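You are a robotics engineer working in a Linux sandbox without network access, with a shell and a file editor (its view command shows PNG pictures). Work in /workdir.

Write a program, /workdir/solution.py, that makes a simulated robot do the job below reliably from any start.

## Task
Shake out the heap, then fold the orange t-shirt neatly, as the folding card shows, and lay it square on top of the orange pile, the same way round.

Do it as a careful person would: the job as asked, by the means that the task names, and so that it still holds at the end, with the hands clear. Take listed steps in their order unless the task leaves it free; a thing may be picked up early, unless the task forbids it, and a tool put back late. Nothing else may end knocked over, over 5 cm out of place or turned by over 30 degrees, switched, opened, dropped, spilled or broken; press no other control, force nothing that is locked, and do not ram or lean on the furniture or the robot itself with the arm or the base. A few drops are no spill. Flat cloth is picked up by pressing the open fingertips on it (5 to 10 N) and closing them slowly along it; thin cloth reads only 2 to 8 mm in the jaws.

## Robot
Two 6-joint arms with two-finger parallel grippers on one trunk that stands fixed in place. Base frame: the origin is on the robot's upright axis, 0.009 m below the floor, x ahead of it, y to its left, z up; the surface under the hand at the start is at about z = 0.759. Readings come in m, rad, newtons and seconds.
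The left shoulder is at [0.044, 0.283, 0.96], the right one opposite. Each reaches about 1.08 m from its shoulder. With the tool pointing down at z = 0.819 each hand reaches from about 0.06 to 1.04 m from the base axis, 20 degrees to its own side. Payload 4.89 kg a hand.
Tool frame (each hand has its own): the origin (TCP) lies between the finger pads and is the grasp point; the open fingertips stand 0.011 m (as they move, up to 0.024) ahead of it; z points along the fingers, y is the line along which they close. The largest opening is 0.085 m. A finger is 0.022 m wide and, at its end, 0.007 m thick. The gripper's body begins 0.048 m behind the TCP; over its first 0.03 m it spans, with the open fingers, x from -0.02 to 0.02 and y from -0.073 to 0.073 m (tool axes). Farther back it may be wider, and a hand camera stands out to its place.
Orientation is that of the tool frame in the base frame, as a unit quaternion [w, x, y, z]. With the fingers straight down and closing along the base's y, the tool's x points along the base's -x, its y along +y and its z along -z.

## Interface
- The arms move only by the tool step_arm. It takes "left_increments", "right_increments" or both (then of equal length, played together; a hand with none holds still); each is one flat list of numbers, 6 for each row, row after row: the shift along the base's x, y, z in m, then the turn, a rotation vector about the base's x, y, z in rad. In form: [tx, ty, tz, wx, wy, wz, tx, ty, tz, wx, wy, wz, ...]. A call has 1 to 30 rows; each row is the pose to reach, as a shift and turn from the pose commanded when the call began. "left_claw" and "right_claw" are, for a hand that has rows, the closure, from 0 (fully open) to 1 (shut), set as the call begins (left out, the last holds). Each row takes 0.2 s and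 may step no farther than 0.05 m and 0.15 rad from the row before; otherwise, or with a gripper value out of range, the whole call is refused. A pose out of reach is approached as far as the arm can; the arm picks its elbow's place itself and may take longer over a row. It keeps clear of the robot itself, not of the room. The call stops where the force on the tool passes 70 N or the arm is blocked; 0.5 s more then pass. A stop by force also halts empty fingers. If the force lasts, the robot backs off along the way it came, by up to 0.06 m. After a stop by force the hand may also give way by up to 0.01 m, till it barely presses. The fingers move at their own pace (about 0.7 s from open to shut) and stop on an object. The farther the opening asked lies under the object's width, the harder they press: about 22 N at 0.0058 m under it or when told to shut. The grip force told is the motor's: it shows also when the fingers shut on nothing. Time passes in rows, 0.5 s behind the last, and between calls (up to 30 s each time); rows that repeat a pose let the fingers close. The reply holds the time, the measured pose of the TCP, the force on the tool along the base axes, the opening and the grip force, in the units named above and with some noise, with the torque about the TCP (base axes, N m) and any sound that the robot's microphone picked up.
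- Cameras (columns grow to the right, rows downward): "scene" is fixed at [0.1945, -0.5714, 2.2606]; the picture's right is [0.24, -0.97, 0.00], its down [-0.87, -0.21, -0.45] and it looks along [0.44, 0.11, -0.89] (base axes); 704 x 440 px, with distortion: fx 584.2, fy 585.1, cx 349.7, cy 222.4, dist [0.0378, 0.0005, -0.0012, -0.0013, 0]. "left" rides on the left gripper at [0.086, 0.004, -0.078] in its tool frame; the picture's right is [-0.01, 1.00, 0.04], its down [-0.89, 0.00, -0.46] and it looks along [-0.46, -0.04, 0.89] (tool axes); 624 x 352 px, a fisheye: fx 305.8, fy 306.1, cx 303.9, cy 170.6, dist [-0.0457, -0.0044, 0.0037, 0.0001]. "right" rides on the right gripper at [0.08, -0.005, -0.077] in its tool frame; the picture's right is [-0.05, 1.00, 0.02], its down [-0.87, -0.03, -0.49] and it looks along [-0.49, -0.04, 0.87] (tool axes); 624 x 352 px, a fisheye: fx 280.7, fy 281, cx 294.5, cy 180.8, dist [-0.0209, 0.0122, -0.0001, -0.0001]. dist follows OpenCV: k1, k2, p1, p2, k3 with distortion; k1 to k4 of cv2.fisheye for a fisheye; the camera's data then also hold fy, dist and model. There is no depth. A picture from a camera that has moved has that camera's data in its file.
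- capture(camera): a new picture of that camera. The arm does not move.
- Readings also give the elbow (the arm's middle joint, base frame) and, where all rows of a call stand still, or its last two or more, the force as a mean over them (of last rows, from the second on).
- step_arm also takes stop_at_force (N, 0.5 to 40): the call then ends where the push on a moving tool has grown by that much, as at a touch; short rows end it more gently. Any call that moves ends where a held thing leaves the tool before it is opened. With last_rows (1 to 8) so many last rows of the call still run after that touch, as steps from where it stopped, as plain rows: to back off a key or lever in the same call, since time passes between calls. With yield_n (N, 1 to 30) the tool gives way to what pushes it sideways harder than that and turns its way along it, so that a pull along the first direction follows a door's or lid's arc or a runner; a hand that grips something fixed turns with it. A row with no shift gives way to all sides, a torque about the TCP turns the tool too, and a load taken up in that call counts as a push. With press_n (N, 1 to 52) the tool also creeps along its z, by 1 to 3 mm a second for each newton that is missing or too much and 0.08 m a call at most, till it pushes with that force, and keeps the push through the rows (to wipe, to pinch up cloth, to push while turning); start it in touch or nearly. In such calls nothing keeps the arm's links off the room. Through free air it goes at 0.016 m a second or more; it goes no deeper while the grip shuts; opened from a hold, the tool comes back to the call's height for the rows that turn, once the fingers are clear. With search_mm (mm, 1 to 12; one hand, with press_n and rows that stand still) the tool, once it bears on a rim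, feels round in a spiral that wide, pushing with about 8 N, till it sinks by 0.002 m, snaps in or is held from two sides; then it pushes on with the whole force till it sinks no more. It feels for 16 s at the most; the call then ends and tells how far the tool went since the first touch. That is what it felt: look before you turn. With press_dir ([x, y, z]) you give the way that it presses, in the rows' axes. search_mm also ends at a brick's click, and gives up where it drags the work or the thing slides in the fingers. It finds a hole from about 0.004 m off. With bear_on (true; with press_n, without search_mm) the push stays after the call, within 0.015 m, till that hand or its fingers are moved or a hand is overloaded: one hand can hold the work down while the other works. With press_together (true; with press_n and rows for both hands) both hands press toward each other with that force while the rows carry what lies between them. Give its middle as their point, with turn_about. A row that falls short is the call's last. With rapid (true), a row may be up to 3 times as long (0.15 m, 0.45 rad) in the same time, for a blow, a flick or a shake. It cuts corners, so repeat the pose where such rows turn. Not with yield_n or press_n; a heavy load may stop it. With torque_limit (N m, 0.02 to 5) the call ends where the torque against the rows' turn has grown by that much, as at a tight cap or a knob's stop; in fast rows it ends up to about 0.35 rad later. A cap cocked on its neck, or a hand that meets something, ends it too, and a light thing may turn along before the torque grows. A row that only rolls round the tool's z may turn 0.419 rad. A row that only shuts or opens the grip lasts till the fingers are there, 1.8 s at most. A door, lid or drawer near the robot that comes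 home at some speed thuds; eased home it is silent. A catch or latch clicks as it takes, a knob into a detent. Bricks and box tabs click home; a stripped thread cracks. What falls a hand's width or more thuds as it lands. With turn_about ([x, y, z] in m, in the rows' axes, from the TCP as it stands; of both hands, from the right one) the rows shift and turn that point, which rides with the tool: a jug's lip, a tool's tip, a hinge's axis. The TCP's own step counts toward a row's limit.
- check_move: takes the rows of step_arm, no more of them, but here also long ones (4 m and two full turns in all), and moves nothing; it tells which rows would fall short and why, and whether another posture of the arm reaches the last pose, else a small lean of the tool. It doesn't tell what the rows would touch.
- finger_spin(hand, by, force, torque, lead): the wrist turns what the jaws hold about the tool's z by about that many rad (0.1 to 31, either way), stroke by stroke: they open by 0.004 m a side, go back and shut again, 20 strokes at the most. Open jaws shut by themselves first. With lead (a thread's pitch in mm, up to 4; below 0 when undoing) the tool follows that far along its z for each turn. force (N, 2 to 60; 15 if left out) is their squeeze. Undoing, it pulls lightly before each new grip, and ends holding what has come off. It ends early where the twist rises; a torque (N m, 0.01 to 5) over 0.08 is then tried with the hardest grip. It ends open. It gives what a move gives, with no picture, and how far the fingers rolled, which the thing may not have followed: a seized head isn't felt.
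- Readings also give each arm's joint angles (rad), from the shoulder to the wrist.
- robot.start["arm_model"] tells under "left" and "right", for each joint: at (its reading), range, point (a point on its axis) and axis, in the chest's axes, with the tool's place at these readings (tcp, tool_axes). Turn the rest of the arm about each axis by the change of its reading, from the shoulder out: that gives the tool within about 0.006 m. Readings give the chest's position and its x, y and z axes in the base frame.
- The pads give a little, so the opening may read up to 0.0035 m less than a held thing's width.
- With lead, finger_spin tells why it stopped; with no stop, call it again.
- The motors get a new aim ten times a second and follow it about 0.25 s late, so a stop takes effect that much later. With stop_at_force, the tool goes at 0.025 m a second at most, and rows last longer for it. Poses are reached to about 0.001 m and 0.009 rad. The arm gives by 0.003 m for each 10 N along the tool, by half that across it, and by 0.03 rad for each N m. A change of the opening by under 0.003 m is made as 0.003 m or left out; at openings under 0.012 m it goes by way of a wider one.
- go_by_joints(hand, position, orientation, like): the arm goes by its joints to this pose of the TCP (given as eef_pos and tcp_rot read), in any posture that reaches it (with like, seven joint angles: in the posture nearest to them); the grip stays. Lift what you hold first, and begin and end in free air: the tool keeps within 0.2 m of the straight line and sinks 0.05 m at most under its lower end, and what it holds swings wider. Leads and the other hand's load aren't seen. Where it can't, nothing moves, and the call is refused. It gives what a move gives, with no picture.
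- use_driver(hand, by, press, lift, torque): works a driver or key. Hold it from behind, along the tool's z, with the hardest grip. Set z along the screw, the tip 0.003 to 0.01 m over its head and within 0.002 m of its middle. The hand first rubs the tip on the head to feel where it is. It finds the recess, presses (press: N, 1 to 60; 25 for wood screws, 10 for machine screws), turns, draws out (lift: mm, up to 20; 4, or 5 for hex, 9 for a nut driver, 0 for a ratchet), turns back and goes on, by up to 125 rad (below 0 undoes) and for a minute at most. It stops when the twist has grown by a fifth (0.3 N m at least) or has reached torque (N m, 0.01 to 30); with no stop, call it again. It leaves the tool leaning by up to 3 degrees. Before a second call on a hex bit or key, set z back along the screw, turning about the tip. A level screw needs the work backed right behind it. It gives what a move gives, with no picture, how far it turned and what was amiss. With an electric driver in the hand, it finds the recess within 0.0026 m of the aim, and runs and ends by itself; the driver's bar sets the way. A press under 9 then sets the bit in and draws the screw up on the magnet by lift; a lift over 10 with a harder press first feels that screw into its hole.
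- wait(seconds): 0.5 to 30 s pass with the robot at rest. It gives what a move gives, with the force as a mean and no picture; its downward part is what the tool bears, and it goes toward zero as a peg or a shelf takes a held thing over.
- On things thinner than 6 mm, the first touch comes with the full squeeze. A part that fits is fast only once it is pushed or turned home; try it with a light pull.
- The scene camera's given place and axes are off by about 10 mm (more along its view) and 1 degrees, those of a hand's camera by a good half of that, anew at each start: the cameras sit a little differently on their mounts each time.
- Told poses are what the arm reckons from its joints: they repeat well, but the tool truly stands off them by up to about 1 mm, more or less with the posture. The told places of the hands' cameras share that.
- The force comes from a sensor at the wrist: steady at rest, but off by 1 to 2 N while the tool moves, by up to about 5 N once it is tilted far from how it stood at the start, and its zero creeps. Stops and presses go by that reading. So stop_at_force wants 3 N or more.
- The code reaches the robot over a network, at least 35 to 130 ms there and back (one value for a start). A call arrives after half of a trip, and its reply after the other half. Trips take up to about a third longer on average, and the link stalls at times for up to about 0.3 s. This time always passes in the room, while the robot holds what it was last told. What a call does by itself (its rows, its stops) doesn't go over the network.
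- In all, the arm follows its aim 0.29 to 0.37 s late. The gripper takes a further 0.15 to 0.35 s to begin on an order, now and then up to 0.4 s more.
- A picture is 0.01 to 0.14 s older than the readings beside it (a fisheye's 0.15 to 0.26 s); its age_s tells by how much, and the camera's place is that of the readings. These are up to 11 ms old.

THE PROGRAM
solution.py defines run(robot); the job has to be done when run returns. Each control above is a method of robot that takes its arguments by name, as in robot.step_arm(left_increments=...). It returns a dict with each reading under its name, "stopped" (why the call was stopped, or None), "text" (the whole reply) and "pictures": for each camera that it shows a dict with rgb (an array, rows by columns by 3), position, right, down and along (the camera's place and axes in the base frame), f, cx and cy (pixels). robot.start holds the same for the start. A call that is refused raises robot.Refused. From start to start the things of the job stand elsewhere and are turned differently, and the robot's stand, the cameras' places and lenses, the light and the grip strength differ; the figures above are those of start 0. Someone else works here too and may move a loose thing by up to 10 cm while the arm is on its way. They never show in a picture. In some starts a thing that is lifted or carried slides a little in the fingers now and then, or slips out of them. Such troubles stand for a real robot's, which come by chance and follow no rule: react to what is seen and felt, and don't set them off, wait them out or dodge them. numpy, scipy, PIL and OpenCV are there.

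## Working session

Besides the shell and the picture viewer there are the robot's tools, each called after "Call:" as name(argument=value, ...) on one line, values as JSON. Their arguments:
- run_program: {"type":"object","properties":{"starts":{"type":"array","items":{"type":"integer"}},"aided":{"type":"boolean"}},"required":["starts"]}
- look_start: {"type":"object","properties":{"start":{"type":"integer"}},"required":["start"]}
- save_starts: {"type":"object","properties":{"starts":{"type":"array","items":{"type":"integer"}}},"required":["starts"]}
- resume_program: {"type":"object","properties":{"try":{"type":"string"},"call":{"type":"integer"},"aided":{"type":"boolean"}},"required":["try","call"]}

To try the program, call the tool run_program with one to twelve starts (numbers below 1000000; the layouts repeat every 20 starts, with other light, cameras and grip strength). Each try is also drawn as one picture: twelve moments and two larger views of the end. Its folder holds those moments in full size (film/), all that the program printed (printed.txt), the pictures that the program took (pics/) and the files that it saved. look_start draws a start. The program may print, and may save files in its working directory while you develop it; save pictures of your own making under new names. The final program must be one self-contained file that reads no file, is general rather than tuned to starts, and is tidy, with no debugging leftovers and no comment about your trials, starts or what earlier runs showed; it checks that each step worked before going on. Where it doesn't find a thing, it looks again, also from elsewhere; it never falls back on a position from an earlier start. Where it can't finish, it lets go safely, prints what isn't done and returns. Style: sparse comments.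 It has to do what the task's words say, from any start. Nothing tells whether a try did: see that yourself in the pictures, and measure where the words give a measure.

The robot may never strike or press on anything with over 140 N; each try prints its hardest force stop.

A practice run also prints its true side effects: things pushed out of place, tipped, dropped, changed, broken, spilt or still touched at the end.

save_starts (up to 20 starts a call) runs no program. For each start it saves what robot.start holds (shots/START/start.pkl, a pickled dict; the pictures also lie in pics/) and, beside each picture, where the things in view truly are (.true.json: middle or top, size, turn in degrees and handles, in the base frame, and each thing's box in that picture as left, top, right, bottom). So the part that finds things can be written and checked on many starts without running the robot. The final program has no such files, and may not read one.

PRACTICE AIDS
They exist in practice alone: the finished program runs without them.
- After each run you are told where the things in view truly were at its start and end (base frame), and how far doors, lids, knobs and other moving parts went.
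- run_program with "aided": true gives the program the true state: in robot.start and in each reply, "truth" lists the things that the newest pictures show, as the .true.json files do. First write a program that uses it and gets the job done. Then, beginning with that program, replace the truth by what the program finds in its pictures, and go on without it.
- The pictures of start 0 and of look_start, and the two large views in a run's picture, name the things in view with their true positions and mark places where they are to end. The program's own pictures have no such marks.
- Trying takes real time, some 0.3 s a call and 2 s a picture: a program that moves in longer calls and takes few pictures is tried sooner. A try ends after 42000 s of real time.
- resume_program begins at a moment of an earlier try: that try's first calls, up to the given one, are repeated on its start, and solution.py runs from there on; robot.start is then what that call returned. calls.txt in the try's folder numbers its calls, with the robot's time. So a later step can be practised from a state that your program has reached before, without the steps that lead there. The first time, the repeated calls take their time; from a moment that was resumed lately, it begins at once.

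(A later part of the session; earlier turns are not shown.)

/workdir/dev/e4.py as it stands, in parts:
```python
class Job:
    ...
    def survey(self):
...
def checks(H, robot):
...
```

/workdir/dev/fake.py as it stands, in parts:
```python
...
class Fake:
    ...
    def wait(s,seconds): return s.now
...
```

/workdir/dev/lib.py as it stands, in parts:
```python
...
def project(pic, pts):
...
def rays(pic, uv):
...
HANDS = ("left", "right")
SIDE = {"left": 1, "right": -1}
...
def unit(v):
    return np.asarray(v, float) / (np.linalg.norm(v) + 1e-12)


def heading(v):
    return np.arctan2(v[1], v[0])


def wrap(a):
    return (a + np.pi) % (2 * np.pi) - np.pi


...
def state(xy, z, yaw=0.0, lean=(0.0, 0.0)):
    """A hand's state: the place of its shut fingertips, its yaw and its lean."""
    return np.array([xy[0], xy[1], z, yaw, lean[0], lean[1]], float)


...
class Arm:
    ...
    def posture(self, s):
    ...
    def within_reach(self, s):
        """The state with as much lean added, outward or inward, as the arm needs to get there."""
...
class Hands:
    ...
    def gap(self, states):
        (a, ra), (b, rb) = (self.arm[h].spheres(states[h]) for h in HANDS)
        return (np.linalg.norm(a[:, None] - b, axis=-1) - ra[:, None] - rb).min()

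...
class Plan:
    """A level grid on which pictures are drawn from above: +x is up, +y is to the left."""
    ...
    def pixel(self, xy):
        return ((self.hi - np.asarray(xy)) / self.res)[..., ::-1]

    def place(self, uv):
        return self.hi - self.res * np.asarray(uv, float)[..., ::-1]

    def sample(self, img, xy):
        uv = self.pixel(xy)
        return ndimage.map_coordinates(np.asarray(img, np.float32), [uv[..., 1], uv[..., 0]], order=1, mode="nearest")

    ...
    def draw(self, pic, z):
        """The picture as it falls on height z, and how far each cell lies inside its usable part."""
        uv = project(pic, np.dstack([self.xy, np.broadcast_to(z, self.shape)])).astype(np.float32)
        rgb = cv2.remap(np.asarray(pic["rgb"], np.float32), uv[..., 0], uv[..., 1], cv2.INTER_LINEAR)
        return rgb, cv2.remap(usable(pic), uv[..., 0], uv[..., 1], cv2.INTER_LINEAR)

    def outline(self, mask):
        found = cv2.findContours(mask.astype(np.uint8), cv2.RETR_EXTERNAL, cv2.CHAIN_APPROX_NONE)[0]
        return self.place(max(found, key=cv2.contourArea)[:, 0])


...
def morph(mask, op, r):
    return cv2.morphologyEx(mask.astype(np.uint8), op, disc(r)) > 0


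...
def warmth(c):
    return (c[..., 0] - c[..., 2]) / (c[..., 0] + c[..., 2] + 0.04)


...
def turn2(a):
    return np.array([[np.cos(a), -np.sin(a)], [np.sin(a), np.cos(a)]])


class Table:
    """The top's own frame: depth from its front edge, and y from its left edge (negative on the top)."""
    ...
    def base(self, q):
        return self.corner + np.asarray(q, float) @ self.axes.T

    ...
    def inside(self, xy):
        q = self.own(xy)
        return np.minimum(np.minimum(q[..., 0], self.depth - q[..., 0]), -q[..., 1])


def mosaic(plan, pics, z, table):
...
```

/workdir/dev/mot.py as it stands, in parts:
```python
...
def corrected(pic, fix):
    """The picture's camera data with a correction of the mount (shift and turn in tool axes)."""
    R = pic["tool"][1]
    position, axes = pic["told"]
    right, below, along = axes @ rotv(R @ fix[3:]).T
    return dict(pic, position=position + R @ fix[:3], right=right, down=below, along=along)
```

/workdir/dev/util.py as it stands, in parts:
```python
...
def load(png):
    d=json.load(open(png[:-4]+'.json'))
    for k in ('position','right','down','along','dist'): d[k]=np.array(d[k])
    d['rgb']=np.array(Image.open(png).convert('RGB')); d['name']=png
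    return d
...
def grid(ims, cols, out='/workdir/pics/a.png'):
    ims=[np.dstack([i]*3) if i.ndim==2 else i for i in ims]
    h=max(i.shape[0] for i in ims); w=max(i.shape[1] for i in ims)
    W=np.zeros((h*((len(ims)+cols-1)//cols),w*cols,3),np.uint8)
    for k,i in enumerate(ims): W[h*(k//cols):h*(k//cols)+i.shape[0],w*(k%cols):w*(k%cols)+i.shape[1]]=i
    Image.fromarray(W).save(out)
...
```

View /workdir/pics/a.png

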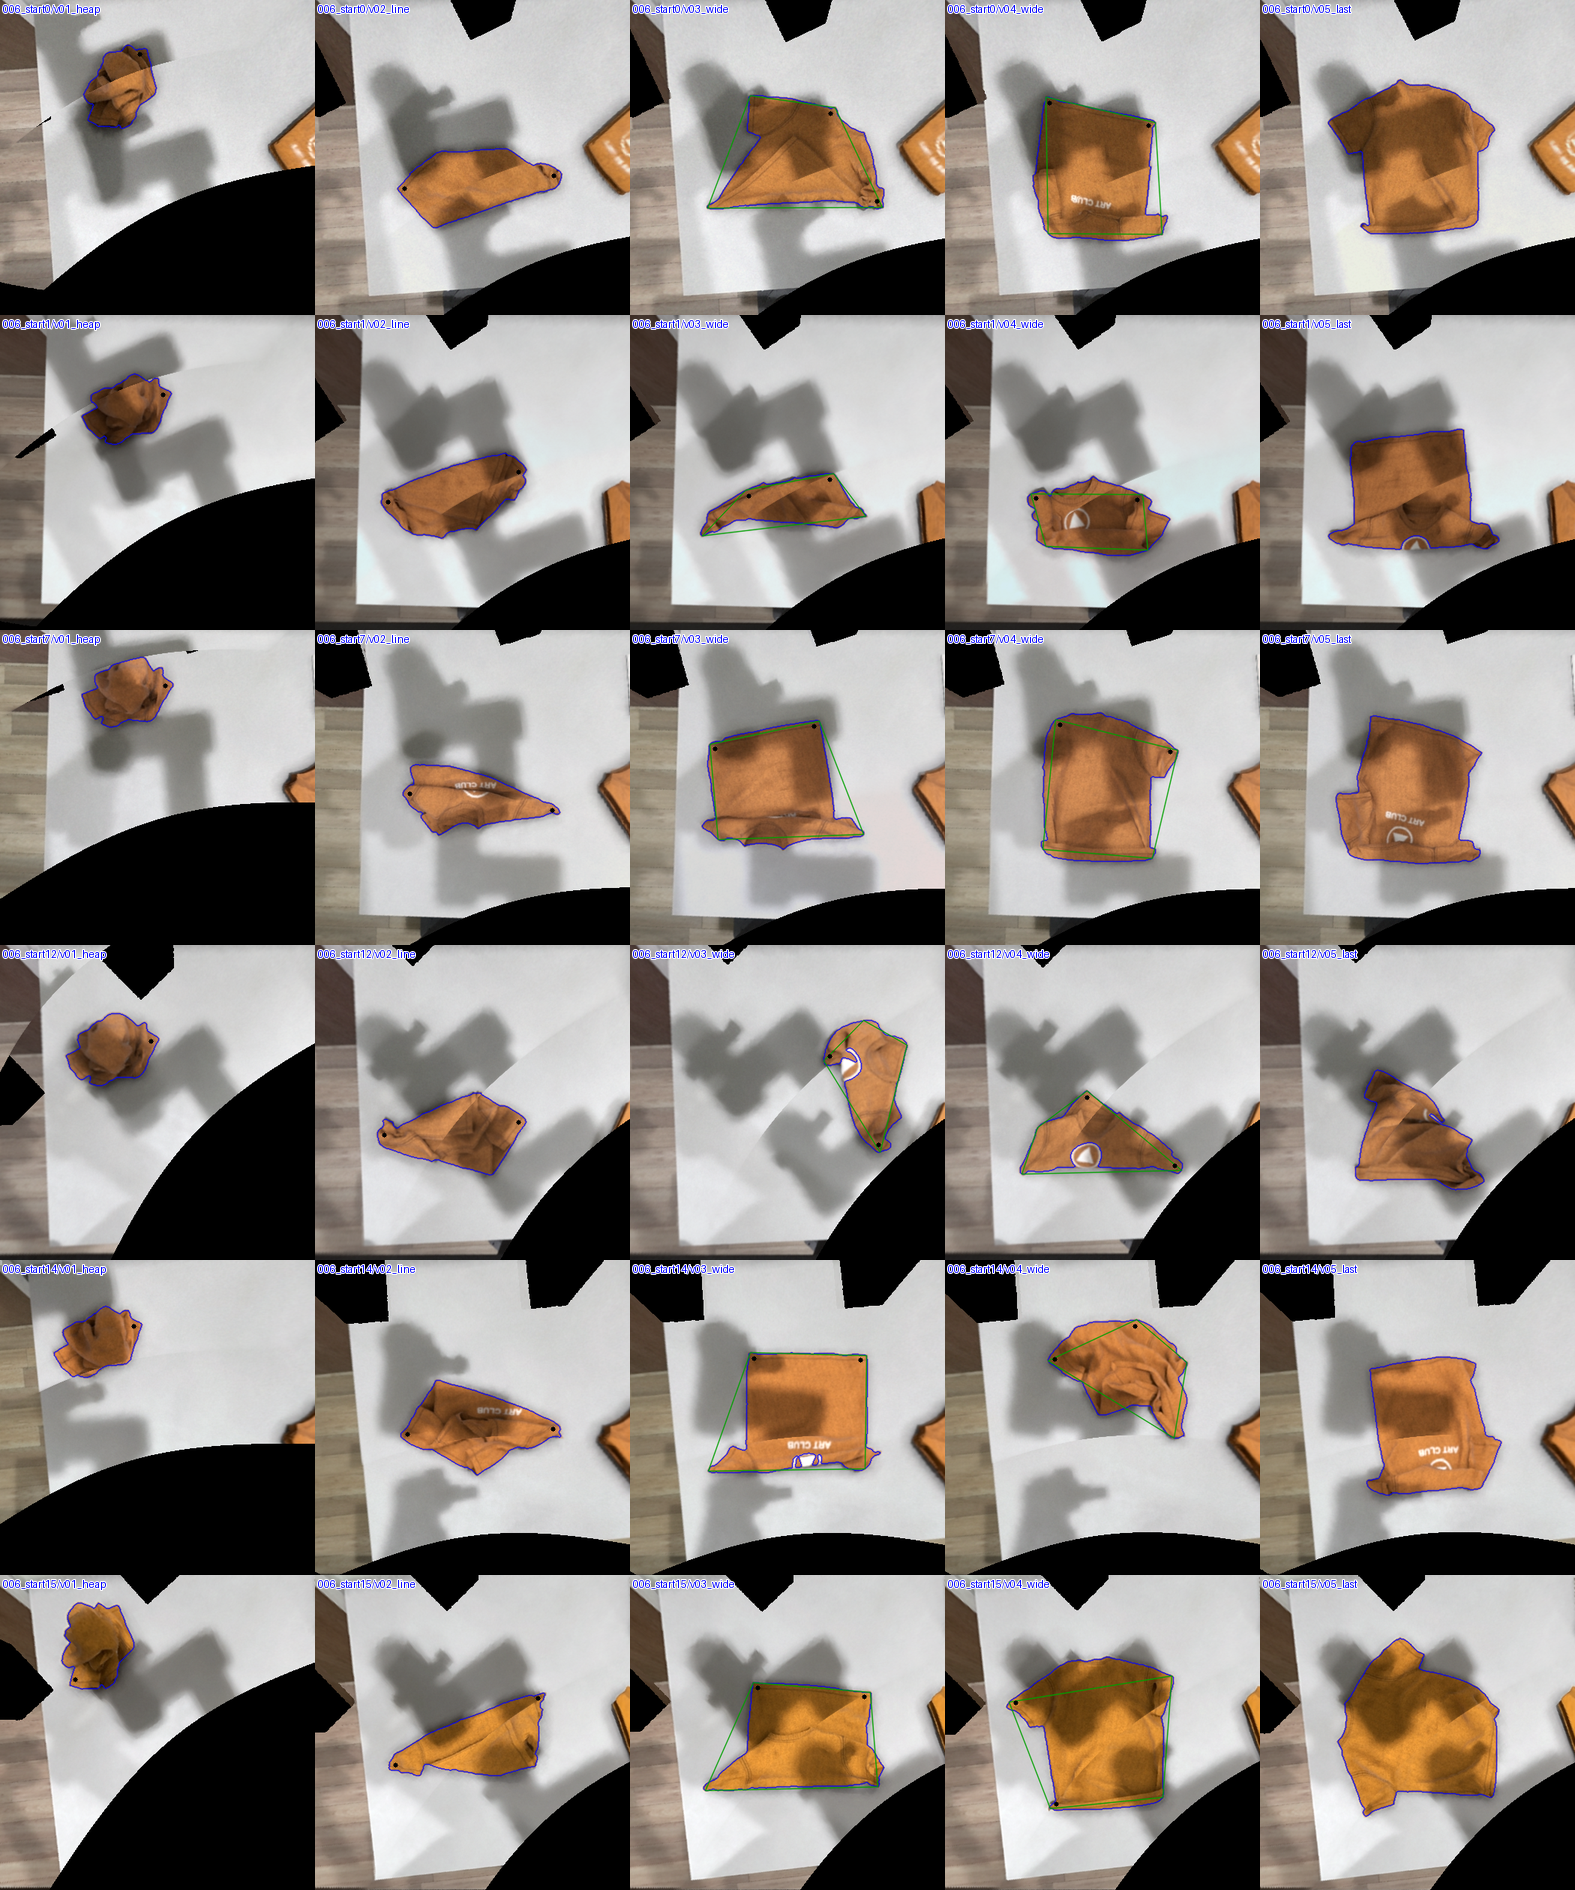

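```bash
cd /workdir/dev; cat > notes.py <<'EOF'
import sys,re
for f in sys.argv[1:]:
    out=[];last=0
    for l in open(f'/workdir/runs/{f}/notes.txt'):
        m=re.match(r'== (.*) real (\d+) sim ([\d.]+) L \[(.*?)\] ([\d.e-]+) \[(.*?)\] R \[(.*?)\] ([\d.e-]+) \[(.*?)\] ?(.*)',l)
        if not m: continue
        n=m[1]; dt=float(m[3])-last; last=float(m[3])
        F=lambda s:round(sum(float(x)**2 for x in s.split())**.5)
        ex=m[10] if m[10] and 'changed by as much' not in m[10] else ''
        if n.startswith(('shut','spread','shaken','laid','up')) or ex:
            out.append(f"{n}({dt:.0f}s {float(m[5])*1000:.1f}/{float(m[8])*1000:.1f} F{F(m[6])}/{F(m[9])}){ex[:130]}")
    print(f,' '.join(out)); print()
EOF
python3 notes.py 006_start12 006_start14 006_start7
python3 -c "
from lib import *
import pickle,re,collections
rows=[];C=collections.Counter()
for s in [0,1,7,12,14,15]:
    class R: start=pickle.load(open(f'../shots/{s}/start.pkl','rb'))
    H=Hands(R)
    for S,t in pickle.load(open(f'../runs/006_start{s}/checks.pkl','rb')):
        g=[H.gap({h:S[h][i] for h in HANDS}) for i in range(14)]
        C[re.sub(r'[\d.]+','#',t)[:170]]+=1
        rows.append((min(g),t))
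for k,v in C.most_common(4): print(v,repr(k))
pickle.dump(rows,open('/tmp/rows.pkl','wb'))
"
python3 -c "
from util import *
from lib import *
ims=[]
for s,n in [(0,'last'),(15,'last'),(7,'wide1'),(0,'wide1'),(14,'wide0'),(7,'last')]:
    S=pickle.load(open(f'../runs/006_start{s}/survey.pkl','rb')); T=Table.__new__(Table); vars(T).update(S['table'])
    V=pickle.load(open(f'../runs/006_start{s}/view_{n}.pkl','rb'))
    c=T.base((0.38,-0.3)); plan=Plan(c-0.26,c+0.26,0.001)
    ims.append(np.clip(mosaic(plan,V['pics'],T.z+0.004,T)[0]*240,0,255).astype(np.uint8))
grid(ims,3)"
```

```text
006_start12 shut0(6s 7.3/84.7 F6/1) up(4s 6.6/84.7 F0/0) shaken(2s 6.6/84.7 F1/0) laid(4s 6.6/84.7 F2/0) shut1(2s 0.0/4.9 F1/8) up(3s 0.0/4.9 F1/1) spread 0.485(5s 0.0/4.9 F1/1) shaken(2s 0.0/4.9 F1/1) laid(4s 0.0/4.9 F1/1) shut2(7s 4.9/6.3 F0/0) up(3s 4.9/5.9 F1/1) spread 0.379(4s 3.8/5.9 F3/4) shaken(2s 3.5/5.9 F2/2) laid(4s 3.5/5.9 F2/2) shut2(4s 2.4/5.9 F1/1) up(3s 2.4/5.9 F1/1) spread 0.312(3s 2.4/5.9 F4/3) shaken(2s 2.4/5.9 F1/1) laid(4s 2.4/5.9 F2/2)

006_start14 shut0(3s 85.2/3.3 F1/7) up(4s 85.2/3.3 F0/1) shaken(2s 85.2/3.3 F0/1) laid(4s 85.2/3.3 F0/1) shut1(7s 4.5/5.1 F4/3) up(3s 4.5/5.1 F2/0) spread 0.424(3s 4.5/5.1 F3/2) shaken(3s 4.5/5.1 F2/1) laid(5s 4.5/5.1 F1/1) shut2(2s 1.2/2.7 F1/0) up(4s 1.2/2.7 F2/0) spread 0.308(3s 1.2/2.7 F4/2) shaken(3s 0.9/2.7 F2/1) laid(3s 0.0/2.7 F1/0)['stopped in row 12 (left hand): the held thing left the tool; the commanded pose is now the measured one'] shut2(3s 4.8/4.5 F1/0) up(4s 4.8/4.5 F2/0) spread 0.266(3s 4.8/4.5 F5/3) shaken(3s 4.8/4.5 F3/1) laid(5s 4.5/4.5 F1/2)

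006_start7 shut0(2s 85.1/3.3 F0/6) up(4s 85.1/3.3 F1/1) shaken(2s 85.1/3.3 F0/1) laid(4s 85.1/3.3 F0/1) shut1(2s 8.9/2.6 F5/1) up(3s 8.3/2.6 F1/1) spread 0.405(3s 8.3/2.6 F2/2) shaken(2s 8.3/2.6 F1/1) laid(4s 8.3/2.6 F1/1) shut2(7s 4.0/2.6 F1/1) up(3s 4.0/2.6 F1/1) spread 0.276(3s 4.0/2.6 F3/3) shaken(2s 4.0/2.6 F2/1) laid(4s 3.6/2.6 F1/1) shut2(4s 3.6/3.6 F0/1) up(3s 3.6/3.6 F1/0) spread 0.325(3s 3.6/3.6 F3/3) shaken(2s 3.6/3.6 F2/2) laid(4s 3.6/3.6 F1/2)

213 'every row is in reach'
25 'left hand would fall short: row #, # (row #: the arm would meet the other arm; short by # m and # rad; another posture of the arm reaches the last pose)\nright hand would '
12 'left hand would fall short: row # (row #: the arm would meet the other arm; short by # m and # rad; another posture of the arm reaches the last pose)\nright hand would fal'
8 'left hand would fall short: row # (row #: the arm would meet the other arm; short by # m and # rad; another posture of the arm reaches the last pose)'
```

View /workdir/pics/a.png

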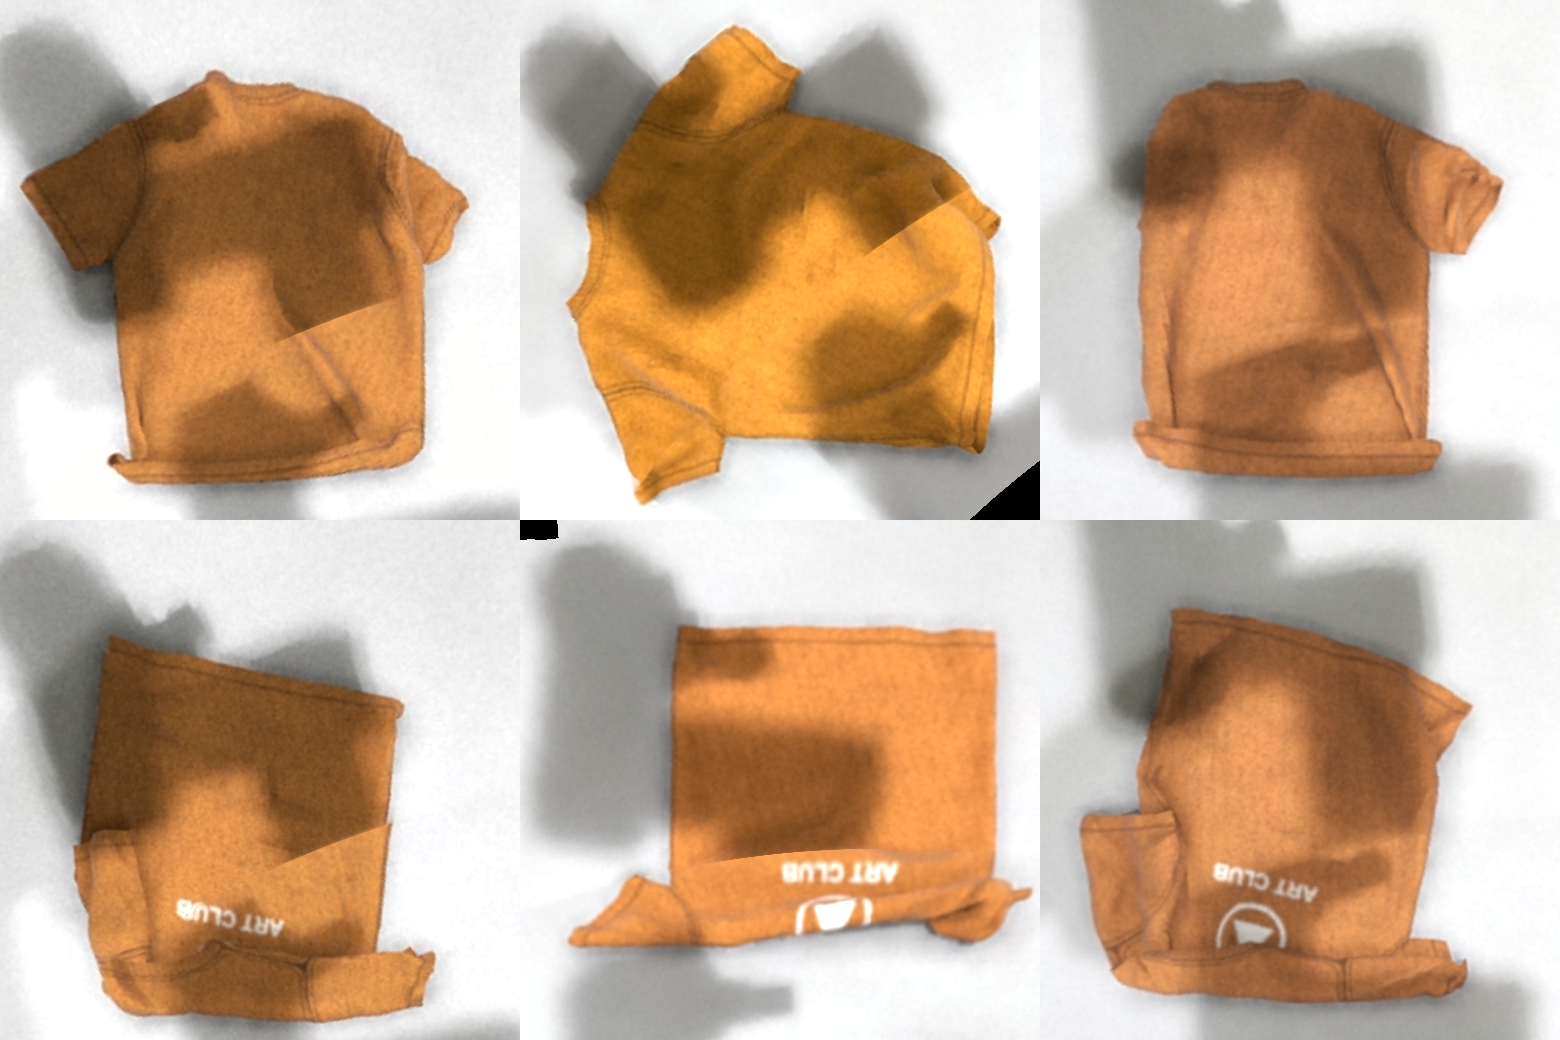

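```bash
cd /workdir/dev; python3 -c "
import pickle,numpy as np
rows=pickle.load(open('/tmp/rows.pkl','rb'))
for lo in np.arange(-0.09,0.05,0.01):
    r=[t for g,t in rows if lo<=g<lo+0.01]
    print(round(lo,2),len(r),sum('other arm' in t for t in r),sum('fall short' in t and 'other arm' not in t for t in r),end=' | ')
"
cat > pile.py <<'EOF'


def print_image(plan, pic, z):
    """How pale each cell is next to the orange cloth round it: 0 on cloth, about 1 on the print."""
    rgb, w = plan.draw(pic, z)
    pale = rgb[..., 2] / (rgb[..., 0] + 5)
    low, high = np.percentile(pale, (35, 97))
    return np.clip((pale - low) / (high - low + 1e-6), 0, 1.2).astype(np.float32), w.min() > 1


def on_level(pic, uv, z):
    d = rays(pic, uv)
    return pic["position"] + d * ((z - pic["position"][2]) / d[:, 2:])


def calibrate(pics, middle):
    """Mount correction that makes all views agree on the pile's print, and the print's place."""
    plan = Plan(middle[:2] - 0.062, middle[:2] + 0.062, 0.001)
    window = np.clip((0.062 - np.linalg.norm(plan.xy - middle[:2], axis=-1)) / 0.01, 0, 1).astype(np.float32)
    views = [(pic, img) for pic in pics for img, whole in [print_image(plan, pic, middle[2])] if whole]
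    if len(views) < 4:
        return None
    views.sort(key=lambda v: v[0]["position"][2])
    marks = plan.pixel(middle[:2] + 0.025 * np.array([[1, 0], [0, 1], [-1, 0], [0, -1]]))
    seen = []
    for pic, img in views:
        match = cv2.matchTemplate(np.pad(img * window, 25), views[0][1] * window, cv2.TM_CCOEFF)
        warp = np.c_[np.eye(2), np.array(cv2.minMaxLoc(match)[3]) - 25].astype(np.float32)
        try:
            score, warp = cv2.findTransformECC(views[0][1], img, warp, cv2.MOTION_EUCLIDEAN, (3, 60, 1e-5), (window > 0.5).astype(np.uint8), 5)
        except cv2.error:
            continue
        if score > 0.7:
            xy = plan.place(marks @ warp[:, :2].T + warp[:, 2])
            seen.append((pic, project(pic, np.c_[xy, np.full(4, middle[2])])))
    if len(seen) < 4:
        return None

    def misfit(v):
        xy = np.array([on_level(corrected(pic, v[:6]), uv, v[6])[:, :2] for pic, uv in seen])
        return np.r_[(xy - xy.mean(0)).ravel() / 0.0006, v[:3] / 0.004, v[3:6] / 0.008, (v[6] - middle[2]) / 0.003]

    fit = optimize.least_squares(misfit, np.r_[np.zeros(6), middle[2]], loss="soft_l1", x_scale=0.01)
    return fit.x[:6], fit.x[6], 0.0006 * np.sqrt(np.mean(fit.fun[:-7] ** 2))
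EOF
cat cam.py mot.py see.py pile.py > lib.py
python3 -c "
from util import *
from lib import *
np.set_printoptions(precision=4,suppress=True)
ims=[]
for s in [0,1,7,12,14,15]:
    S=pickle.load(open(f'../runs/006_start{s}/survey.pkl','rb')); T=Table.__new__(Table); vars(T).update(S['table'])
    tr=[t for c in ('scene','right','left') for t in json.load(open(f'../shots/{s}/pics/000_{c}.true.json'))['things']]
    pl=sorted([t for t in tr if t['name'].startswith('folded')],key=lambda t:-t['top_z'])
    r=calibrate(S['calib'],np.r_[S['pile'][:2],T.z+0.037])
    print(s,round(T.z,4),tr[0]['own_corners'][2][2],r[0],round(r[1]-T.z,4),round(r[2],5),pl and round(pl[0]['top_z']-T.z,4))
    plan=Plan(S['pile'][:2]-0.15,S['pile'][:2]+0.15,0.0007)
    im=np.clip(mosaic(plan,[corrected(p,r[0]) for p in S['calib'][1:2]],T.z+0.034,T)[0]*220,0,255).astype(np.uint8)
    if pl:
        for c in pl[0]['corners']: cv2.circle(im,tuple(int(v) for v in plan.pixel(c[:2])),3,(0,0,255),-1)
    ims.append(im)
grid(ims,3)
"
cat > ../solution.py <<'EOF'
import time
def run(robot):
    print(time.ctime(), list(robot.start.keys())[-5:])
    for i in range(3): robot.wait(seconds=5)
    print(time.ctime())
EOF
```

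```text
-0.09 1 1 0 | -0.08 3 3 0 | -0.07 2 2 0 | -0.06 6 6 0 | -0.05 10 10 0 | -0.04 21 18 0 | -0.03 16 12 0 | -0.02 29 14 0 | -0.01 27 14 0 | -0.0 33 3 0 | 0.01 46 2 0 | 0.02 37 1 0 | 0.03 33 0 0 | 0.04 34 0 0 | 0.05 0 0 0 | 0 0.7595 0.76 [ 0.0039  0.0057 -0.0026  0.0037 -0.0087  0.0103] 0.0351 0.00069 0.0405
1 0.7585 0.759 [ 0.005   0.0003 -0.0026 -0.0034 -0.0041 -0.0088] 0.0349 0.00036 0.0405
7 0.74 0.741 [ 0.0007  0.0012 -0.0008 -0.0164 -0.0079 -0.0045] 0.0357 0.00043 0.04
12 0.753 0.754 [ 0.0105 -0.0025 -0.003   0.0079 -0.0086  0.0027] 0.0347 0.00052 []
14 0.7476 0.749 [-0.0023  0.0022  0.0057 -0.0018 -0.0079 -0.0152] 0.0394 0.0005 []
15 0.7512 0.752 [-0.0013 -0.0015  0.0052  0.0019 -0.0039  0.0033] 0.0387 0.00045 []
```

View /workdir/pics/a.png

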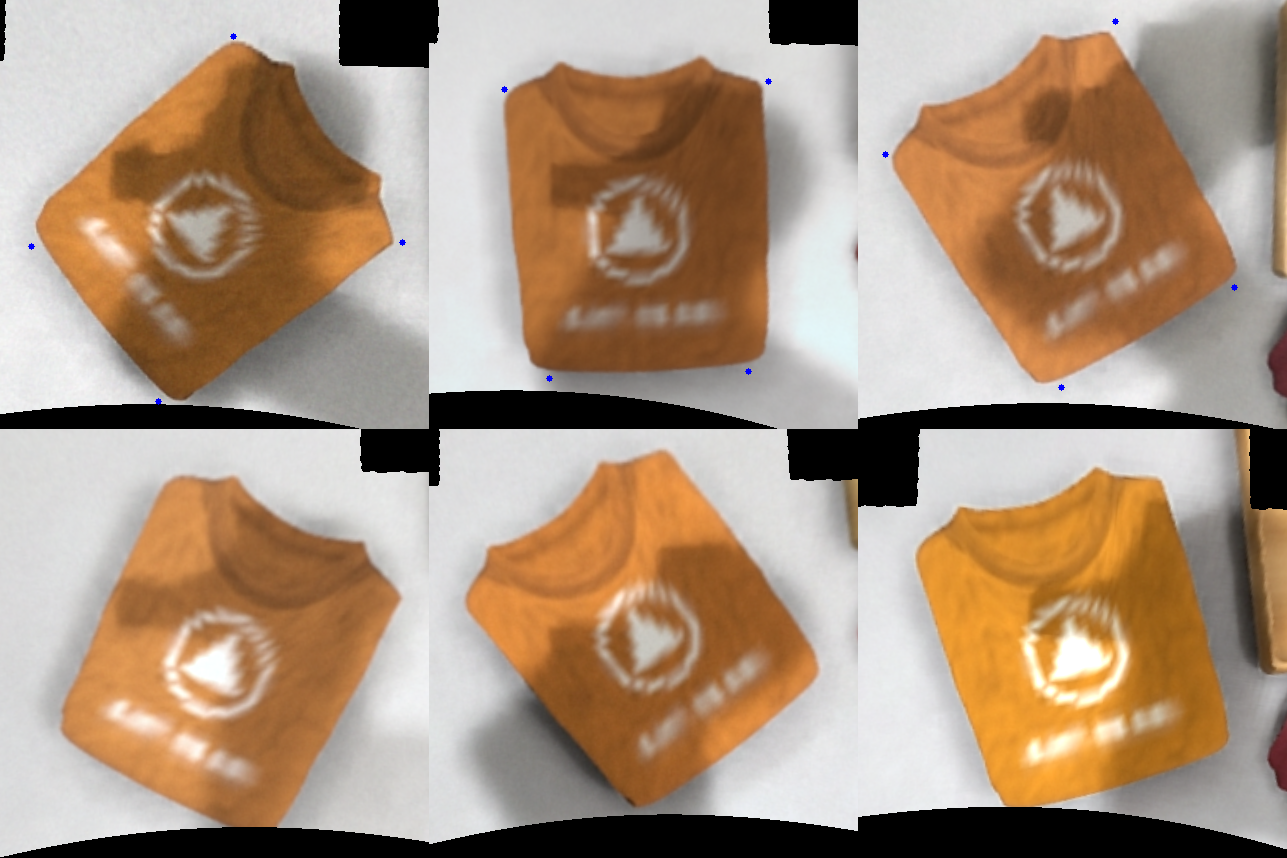

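Call:
resume_program(try="006_start0", call=1)

```text
start 0: the program ran to its end; ended at 19 s after 3 calls; force stops 0; side effects: none; picture: runs/007_start0/film.png
truly, at the start (base frame, m): orange t-shirt middle [0.8, -0.05, 0.791], its own corners (two of the hem, then the upper outer ends) [[0.872, -0.017, 0.761], [0.807, -0.051, 0.761], [0.718, 0.024, 0.76], [0.879, -0.102, 0.76]], the middle of its top edge [0.713, -0.059, 0.764], 20% lying open; folded orange t-shirt middle [0.645, -0.574, 0.789]; folded orange t-shirt middle [0.645, -0.574, 0.769]
truly, at the end (base frame, m): orange t-shirt middle [0.8, -0.05, 0.791], its own corners (two of the hem, then the upper outer ends) [[0.872, -0.017, 0.761], [0.807, -0.051, 0.761], [0.718, 0.024, 0.76], [0.879, -0.102, 0.76]], the middle of its top edge [0.713, -0.059, 0.764], 20% lying open
Mon Jan  4 10:28:59 2027 ["right joints allow a turn about the tool's z of", 'chest position', 'chest axes', 'pictures', 'arm_model']
Mon Jan  4 10:29:12 2027
```

Call:
resume_program(try="006_start1", call=1)

```text
start 1: the program ran to its end; ended at 19 s after 3 calls; force stops 0; side effects: none; picture: runs/008_start1/film.png
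truly, at the start (base frame, m): orange t-shirt middle [0.742, 0.011, 0.79], its own corners (two of the hem, then the upper outer ends) [[0.82, -0.002, 0.76], [0.748, 0.006, 0.76], [0.716, 0.118, 0.759], [0.778, -0.076, 0.759]], the middle of its top edge [0.666, 0.052, 0.763], 20% lying open; folded orange t-shirt middle [0.441, -0.507, 0.788]
truly, at the end (base frame, m): orange t-shirt middle [0.742, 0.011, 0.79], its own corners (two of the hem, then the upper outer ends) [[0.82, -0.002, 0.76], [0.748, 0.006, 0.76], [0.716, 0.118, 0.759], [0.778, -0.076, 0.759]], the middle of its top edge [0.666, 0.052, 0.763], 20% lying open
Mon Jan  4 10:29:46 2027 ['chest position', 'chest axes', 'head pan, tilt', 'pictures', 'arm_model']
Mon Jan  4 10:29:59 2027
```

```bash
cd /workdir/dev; cat > feas.py <<'EOF'
from lib import *
import pickle
class R: start=pickle.load(open('../shots/1/start.pkl','rb'))
H=Hands(R)
def evalpath(c,th,A,B,lean=(0,0)):
    M=turn2(th); best=None
    for order in ((A,B),(B,A)):
        worst=0; gap=1
        for a,b in zip(*order):
            P={'left':c+M@(np.array(a[:2])-[0.21,0]),'right':c+M@(np.array(b[:2])-[0.21,0])}
            ac=P['left']-P['right']; d=np.linalg.norm(ac); ac=unit(ac); an=wrap(heading(ac)-np.pi/2)
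            l=np.clip((0.24-d)*2,0,0.3)
            S={h:state(P[h],0.755+a[2],an-SIDE[h]*np.pi/2,-SIDE[h]*ac*l+(M@lean if a[2]<0.05 else 0)) for h in HANDS}
            Q={h:H.arm[h].within_reach(S[h]) for h in HANDS}
            for h in HANDS:
                e=np.linalg.norm(Q[h][4:]-S[h][4:]); q=H.arm[h].posture(Q[h])
                if q['spare']<0.01 or abs(q['roll'])>3: e=3
                worst=max(worst,e if a[2]<0.2 else e-0.9)
            gap=min(gap,H.gap(Q))
        cost=worst+20*max(0,0.02-gap)
        if best is None or cost<best: best=cost
    return best
for name,corner,ang in [('s14',(0.193,-0.116),6),('s18',(0.289,-0.031),1),('s7',(0.27,0.059),-2),('s1',(0.224,0.244),-1),('s12',(0.192,0.387),3)]:
    print(name)
    for th in range(-180,180,30):
        best=None
        for dep in (0.3,0.35,0.4,0.45):
          for lat in (-0.27,-0.35):
            c=np.array(corner)+turn2(np.radians(ang))@[dep,lat]; t=np.radians(th)
            r=[evalpath(c,t,[(0.45,.145,.42),(0.22,.145,.22),(0,.145,0.01)],[(0.45,-.145,.42),(0.22,-.145,.22),(0,-.145,0.01)],(0.6,0))]
            for s in (1,-1): r.append(evalpath(c,t,[(.02,.15*s,0),(.02,.09*s,.06),(.02,.02*s,0)],[(.3,.22*s,0),(.3,.09*s,.11),(.3,-.04*s,0)]))
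            r.append(evalpath(c,t,[(0.01,.065,0),(.2,.065,.15),(.41,.065,0)],[(0.01,-.065,0),(.2,-.065,.15),(.41,-.065,0)]))
            if best is None or max(r)+.3*sum(r)<best[0]: best=(max(r)+.3*sum(r),dep,lat,r)
        print(f'  {th}:{best[1]},{best[2]}',' '.join('%.1f'%x for x in best[3]),end=' |')
    print()
EOF
python3 feas.py
```

```text
s14
  -180:0.3,-0.27 0.5 3.0 0.3 0.1 |  -150:0.3,-0.27 0.2 0.8 0.0 0.5 |  -120:0.3,-0.35 3.0 0.5 0.2 0.5 |  -90:0.4,-0.27 2.1 0.0 0.0 3.0 |  -60:0.3,-0.27 2.1 0.0 0.0 3.0 |  -30:0.4,-0.27 2.1 0.0 0.0 3.0 |  0:0.35,-0.27 0.5 0.4 0.2 0.2 |  30:0.3,-0.27 1.8 0.2 2.4 0.5 |  60:0.3,-0.27 2.7 0.2 0.8 3.1 |  90:0.3,-0.27 2.5 0.0 0.2 3.0 |  120:0.4,-0.27 3.0 0.0 0.0 3.0 |  150:0.3,-0.27 1.1 3.2 3.0 0.6 |
s18
  -180:0.3,-0.27 0.6 3.0 0.4 0.1 |  -150:0.3,-0.27 0.2 1.0 0.0 0.0 |  -120:0.4,-0.27 2.1 0.7 0.0 0.1 |  -90:0.3,-0.27 2.1 0.0 0.0 3.0 |  -60:0.3,-0.27 2.1 0.0 0.0 3.0 |  -30:0.3,-0.27 2.1 0.0 0.0 0.7 |  0:0.3,-0.35 0.4 0.6 0.4 0.4 |  30:0.35,-0.27 1.0 0.3 1.9 0.0 |  60:0.3,-0.27 1.8 0.0 0.9 3.0 |  90:0.3,-0.27 2.1 0.0 0.3 3.0 |  120:0.3,-0.27 3.0 0.0 0.0 3.0 |  150:0.3,-0.27 3.0 3.0 0.0 0.7 |
s7
  -180:0.3,-0.35 0.5 0.5 0.3 0.0 |  -150:0.3,-0.27 0.1 0.4 0.0 0.0 |  -120:0.4,-0.27 0.4 0.3 0.0 0.0 |  -90:0.3,-0.27 2.1 0.0 0.0 0.6 |  -60:0.3,-0.27 1.2 0.0 0.0 0.5 |  -30:0.3,-0.27 0.1 0.0 0.0 0.2 |  0:0.3,-0.35 0.6 0.2 0.1 0.0 |  30:0.4,-0.27 0.1 0.1 1.5 0.0 |  60:0.3,-0.27 1.4 0.0 0.4 0.0 |  90:0.35,-0.27 2.1 0.0 0.1 0.7 |  120:0.3,-0.27 3.0 0.0 0.0 0.5 |  150:0.3,-0.27 0.9 3.0 0.0 0.2 |
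s1
  -180:0.3,-0.27 0.0 0.0 0.0 0.0 |  -150:0.3,-0.35 0.1 0.0 0.0 0.0 |  -120:0.3,-0.35 0.2 0.0 0.0 0.0 |  -90:0.3,-0.27 2.1 0.0 0.0 0.0 |  -60:0.3,-0.27 0.0 0.0 0.0 0.0 |  -30:0.3,-0.35 0.0 0.0 0.0 0.0 |  0:0.4,-0.27 0.0 0.0 0.0 0.0 |  30:0.35,-0.27 0.1 0.0 0.0 0.0 |  60:0.35,-0.27 0.0 0.0 0.0 0.0 |  90:0.3,-0.27 0.0 0.0 0.0 0.0 |  120:0.3,-0.27 0.5 0.0 0.0 0.0 |  150:0.3,-0.27 0.3 0.0 0.0 0.0 |
s12
  -180:0.3,-0.35 0.0 0.0 0.0 0.0 |  -150:0.3,-0.35 0.3 0.0 0.0 0.0 |  -120:0.3,-0.35 0.5 0.0 0.0 0.0 |  -90:0.3,-0.35 0.0 0.0 0.0 0.0 |  -60:0.4,-0.35 0.0 0.1 0.0 0.0 |  -30:0.35,-0.35 0.2 0.1 0.0 0.0 |  0:0.45,-0.35 0.0 0.0 0.0 0.0 |  30:0.3,-0.27 0.0 0.0 0.0 0.0 |  60:0.3,-0.35 0.0 0.0 0.0 0.0 |  90:0.3,-0.27 0.0 0.0 0.0 0.1 |  120:0.3,-0.27 0.1 0.0 0.0 0.0 |  150:0.3,-0.27 0.0 0.0 0.0 0.0 |
```

```bash
cd /workdir/dev; cat > shape.py <<'EOF'


# Half the outline of a flat t-shirt: (up from the hem, out from the middle).
CUT = {"hem": (0, 0.16), "armpit": (0.26, 0.16), "cuff": (0.243, 0.192), "sleeve": (0.325, 0.24),
       "shoulder": (0.39, 0.14), "collar": (0.42, 0.052)}
NAPE = (0.407, 0)


def resample(polygon, step):
    closed = np.vstack([polygon, polygon[:1]])
    if np.sum(closed[:-1, 0] * closed[1:, 1] - closed[:-1, 1] * closed[1:, 0]) < 0:
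        closed = closed[::-1]
    s = np.r_[0, np.cumsum(np.linalg.norm(np.diff(closed, axis=0), axis=1))]
    t = np.linspace(0, s[-1], max(8, int(s[-1] / step)), endpoint=False)
    return np.c_[np.interp(t, s, closed[:, 0]), np.interp(t, s, closed[:, 1])]


def normals(points, reach=1):
    d = np.roll(points, -reach, 0) - np.roll(points, reach, 0)
    return np.c_[d[:, 1], -d[:, 0]] / (np.linalg.norm(d, axis=1, keepdims=True) + 1e-12)


def left_of(v):
    return np.array([-v[1], v[0]])


def rigid(a, b, w):
    """The turn and shift that bring the points a nearest to b."""
    ma, mb = w @ a / w.sum(), w @ b / w.sum()
    c = ((a - ma) * w[:, None]).T @ (b - mb)
    R = turn2(np.arctan2(c[0, 1] - c[1, 0], c[0, 0] + c[1, 1]))
    return R, mb - R @ ma


class Cloth:
    """The shirt as it is seen from above."""

    def __init__(self, plan, colour, mask, pale):
        self.plan, self.colour, self.mask, self.pale = plan, colour, mask, pale
        self.area, self.middle = mask.sum() * plan.res**2, plan.xy[mask].mean(0)
        self.edge = resample(ndimage.gaussian_filter1d(plan.outline(mask), 1.5, axis=0, mode="wrap"), 0.005)
        self.normal = normals(self.edge)
        self.depth = cv2.distanceTransform(mask.astype(np.uint8), cv2.DIST_L2, 5) * plan.res

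    def corners(self):
        """Outward corners of the outline as (index, how far the outline turns there), sharpest first."""
        e = self.edge
        a, b = e - np.roll(e, 8, 0), np.roll(e, -8, 0) - e
        turn = np.arctan2(a[:, 0] * b[:, 1] - a[:, 1] * b[:, 0], (a * b).sum(1))
        peaks = np.flatnonzero((turn == ndimage.maximum_filter1d(turn, 13, mode="wrap")) & (turn > 0.5))
        return sorted(((i, turn[i]) for i in peaks), key=lambda c: -c[1])

    def run(self, i, j):
        n = len(self.edge)
        return self.edge[(i + np.arange((j - i) % n + 1)) % n]

    def hems(self, width):
        """Straight edges as long as the hem with square, straight sides: (misfit, corner, corner)."""
        found = []
        corners = [i for i, turn in self.corners() if turn > 0.8]
        for i in corners:
            for j in corners:
                a, b = self.edge[i], self.edge[j]
                length = np.linalg.norm(b - a)
                if not 0.87 * width < length < 1.08 * width:
                    continue
                along = unit(b - a)
                inward = left_of(along)
                misfit = ((length / width - 0.98) / 0.06) ** 2 + (np.abs((self.run(i, j) - a) @ inward).max() / 0.02) ** 2
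                skews = []
                for side in (self.run(i - 30, i - 5)[::-1], self.run(j + 5, j + 30)):
                    d = unit(side[-1] - side[0])
                    skews.append(np.arctan2(d @ along, d @ inward))
                    misfit += 0.5 * (np.abs((side - side[0]) @ left_of(d)).max() / 0.012) ** 2
                misfit += (np.mean(skews) / 0.25) ** 2 + ((skews[0] - skews[1]) / 0.3) ** 2
                found.append((misfit, a, b))
        return sorted(found, key=lambda f: f[0])

    def outward(self, p):
        near = self.mask & (np.linalg.norm(self.plan.xy - p, axis=-1) < 0.05)
        return unit(p - self.plan.xy[near].mean(0))

    def leave(self, p, direction):
        """Where the ray from p, inside the cloth, leaves it."""
        ray = p + np.arange(0, 0.5, 0.0005)[:, None] * direction
        return ray[np.argmax(self.plan.sample(self.mask, ray) < 0.5)]


class Fit:
    """The t-shirt's outline, laid on the seen one and bent to follow it."""

    def __init__(self, cloth, scale):
        half = np.array(list(CUT.values()))
        self.scale = scale
        self.model = model = resample(scale * np.vstack([half * [1, -1], [NAPE], half[::-1]]), 0.008)
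        self.seen = np.c_[cloth.edge, 0.02 * cloth.normal]
        self.tree = cKDTree(self.seen)
        tries = []
        for a in np.arange(0, 2 * np.pi, np.pi / 8):
            R = turn2(a)
            shift = cloth.middle - R @ model.mean(0)
            for reach in (0.05, 0.04, 0.03, 0.03, 0.02, 0.02, 0.015, 0.015, 0.015):
                goal, w, miss = self.match(model @ R.T + shift, reach)
                R, shift = rigid(model, goal, w)
            tries.append((miss, R, shift))
        self.miss, self.axes, self.shift = min(tries, key=lambda t: t[0])
        straight = self.line = model @ self.axes.T + self.shift
        K = self.kernel(model)
        for reach in (0.04, 0.04, 0.03, 0.03, 0.02, 0.02, 0.015, 0.015, 0.01, 0.01, 0.01, 0.01):
            goal, w, self.rest = self.match(self.line, reach)
            self.pull = np.linalg.solve(K + np.diag((0.5 * reach) ** 2 / (w + 1e-6)), goal - straight)
            self.line = straight + K @ self.pull

    def kernel(self, q):
        d2 = ((q[:, None] - self.model) ** 2).sum(-1)
        return 0.015**2 * np.exp(-d2 / (2 * 0.2**2)) + 0.007**2 * np.exp(-d2 / (2 * 0.07**2))

    def match(self, line, reach):
        own = np.c_[line, 0.02 * normals(line)]
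        d, j = self.tree.query(own)
        e, i = cKDTree(own).query(self.seen)
        w, back = 1 / (1 + (d / reach) ** 2) ** 2, 0.6 / (1 + (e / reach) ** 2) ** 2
        total = self.seen[j, :2] * w[:, None]
        np.add.at(total, i, self.seen[:, :2] * back[:, None])
        np.add.at(w, i, back)
        return total / w[:, None], w, (np.minimum(d, 0.04).mean() + np.minimum(e, 0.04).mean()) / 2

    def at(self, u, v):
        q = self.scale * np.array([[u, v]], float)
        return (q @ self.axes.T + self.shift + self.kernel(q) @ self.pull)[0]

    def point(self, name, side):
        return self.at(CUT[name][0], side * CUT[name][1])


def find_cloth(plan, colour, where):
    w = warmth(cv2.GaussianBlur(colour, (0, 0), 0.0013 / plan.res))
    labels, n = ndimage.label(morph(where & (w > 0.15), cv2.MORPH_OPEN, 0.004 / plan.res))
    if n == 0:
        return None
    rough = labels == 1 + np.argmax(np.bincount(labels.ravel())[1:])
    orange = morph(rough, cv2.MORPH_DILATE, 0.004 / plan.res) & where & (w > 0.45 * np.median(w[rough]))
    closed = ndimage.binary_fill_holes(morph(orange, cv2.MORPH_CLOSE, 0.012 / plan.res))
    mask = ndimage.binary_fill_holes(orange | morph(closed, cv2.MORPH_ERODE, 0.004 / plan.res))
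    if mask.sum() * plan.res**2 < 0.008:
        return None
    pale = morph(mask, cv2.MORPH_ERODE, 0.012 / plan.res) & (w < 0.6 * np.median(w[rough]))
    return Cloth(plan, colour, mask, pale)
EOF
cat cam.py mot.py see.py pile.py shape.py > lib.py
cat >> util.py <<'EOF'
def survey(run):
    import lib
    S=pickle.load(open(f'/workdir/runs/{run}/survey.pkl','rb')); T=lib.Table.__new__(lib.Table); vars(T).update(S['table'])
    return S,T
def paint(plan,colour,lines=(),points=(),text=''):
    import cv2
    im = np.ascontiguousarray(np.clip(colour * 225, 0, 255).astype(np.uint8))
    for k, l in enumerate(lines):
        cv2.polylines(im, [np.round(plan.pixel(l) * 16).astype(np.int32)], True, [(0, 0, 255), (0, 160, 0), (200, 0, 200)][k % 3], 1, cv2.LINE_AA, 4)
    for p in points: cv2.circle(im, tuple(int(v) for v in plan.pixel(p[:2])), 3, (0, 0, 0), -1)
    for k,t in enumerate(text.split('\n')): cv2.putText(im,t,(3,13+14*k),0,0.42,(200,0,0),1,cv2.LINE_AA)
    return im
EOF
cat > t2.py <<'EOF'
from util import *
from lib import *
import time
ims=[]
for s in [0,1,7,12,14,15]:
    S,T=survey(f'006_start{s}')
    fix=calibrate(S['calib'],np.r_[S['pile'][:2],T.z+0.037])[0]
    for n in ('wide0','wide1','last'):
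        V=pickle.load(open(f'../runs/006_start{s}/view_{n}.pkl','rb'))
        c=T.base((0.4,-0.3)); plan=Plan(c-0.3,c+0.3,0.002)
        col,seen=mosaic(plan,[corrected(p,fix) for p in V['pics']],T.z+0.004,T)
        C=find_cloth(plan,col,seen&(T.inside(plan.xy)>0.003))
        t=time.time(); F=Fit(C,1.0); h=C.hems(0.32); t=time.time()-t
        ims.append(paint(plan,col,[F.line,F.model@F.axes.T+F.shift]+([np.array(h[0][1:])] if h else []),V['truth']['own_corners']+[V['truth']['neck']],f'{s} {n} a{C.area:.3f} miss{F.miss*1000:.1f} rest{F.rest*1000:.1f}\nhem {[round(float(x[0]),1) for x in h[:3]]} pale {C.pale.sum()*4}'))
print(t)
grid(ims,6)
EOF
python3 t2.py
```

```text
0.0534665584564209
```

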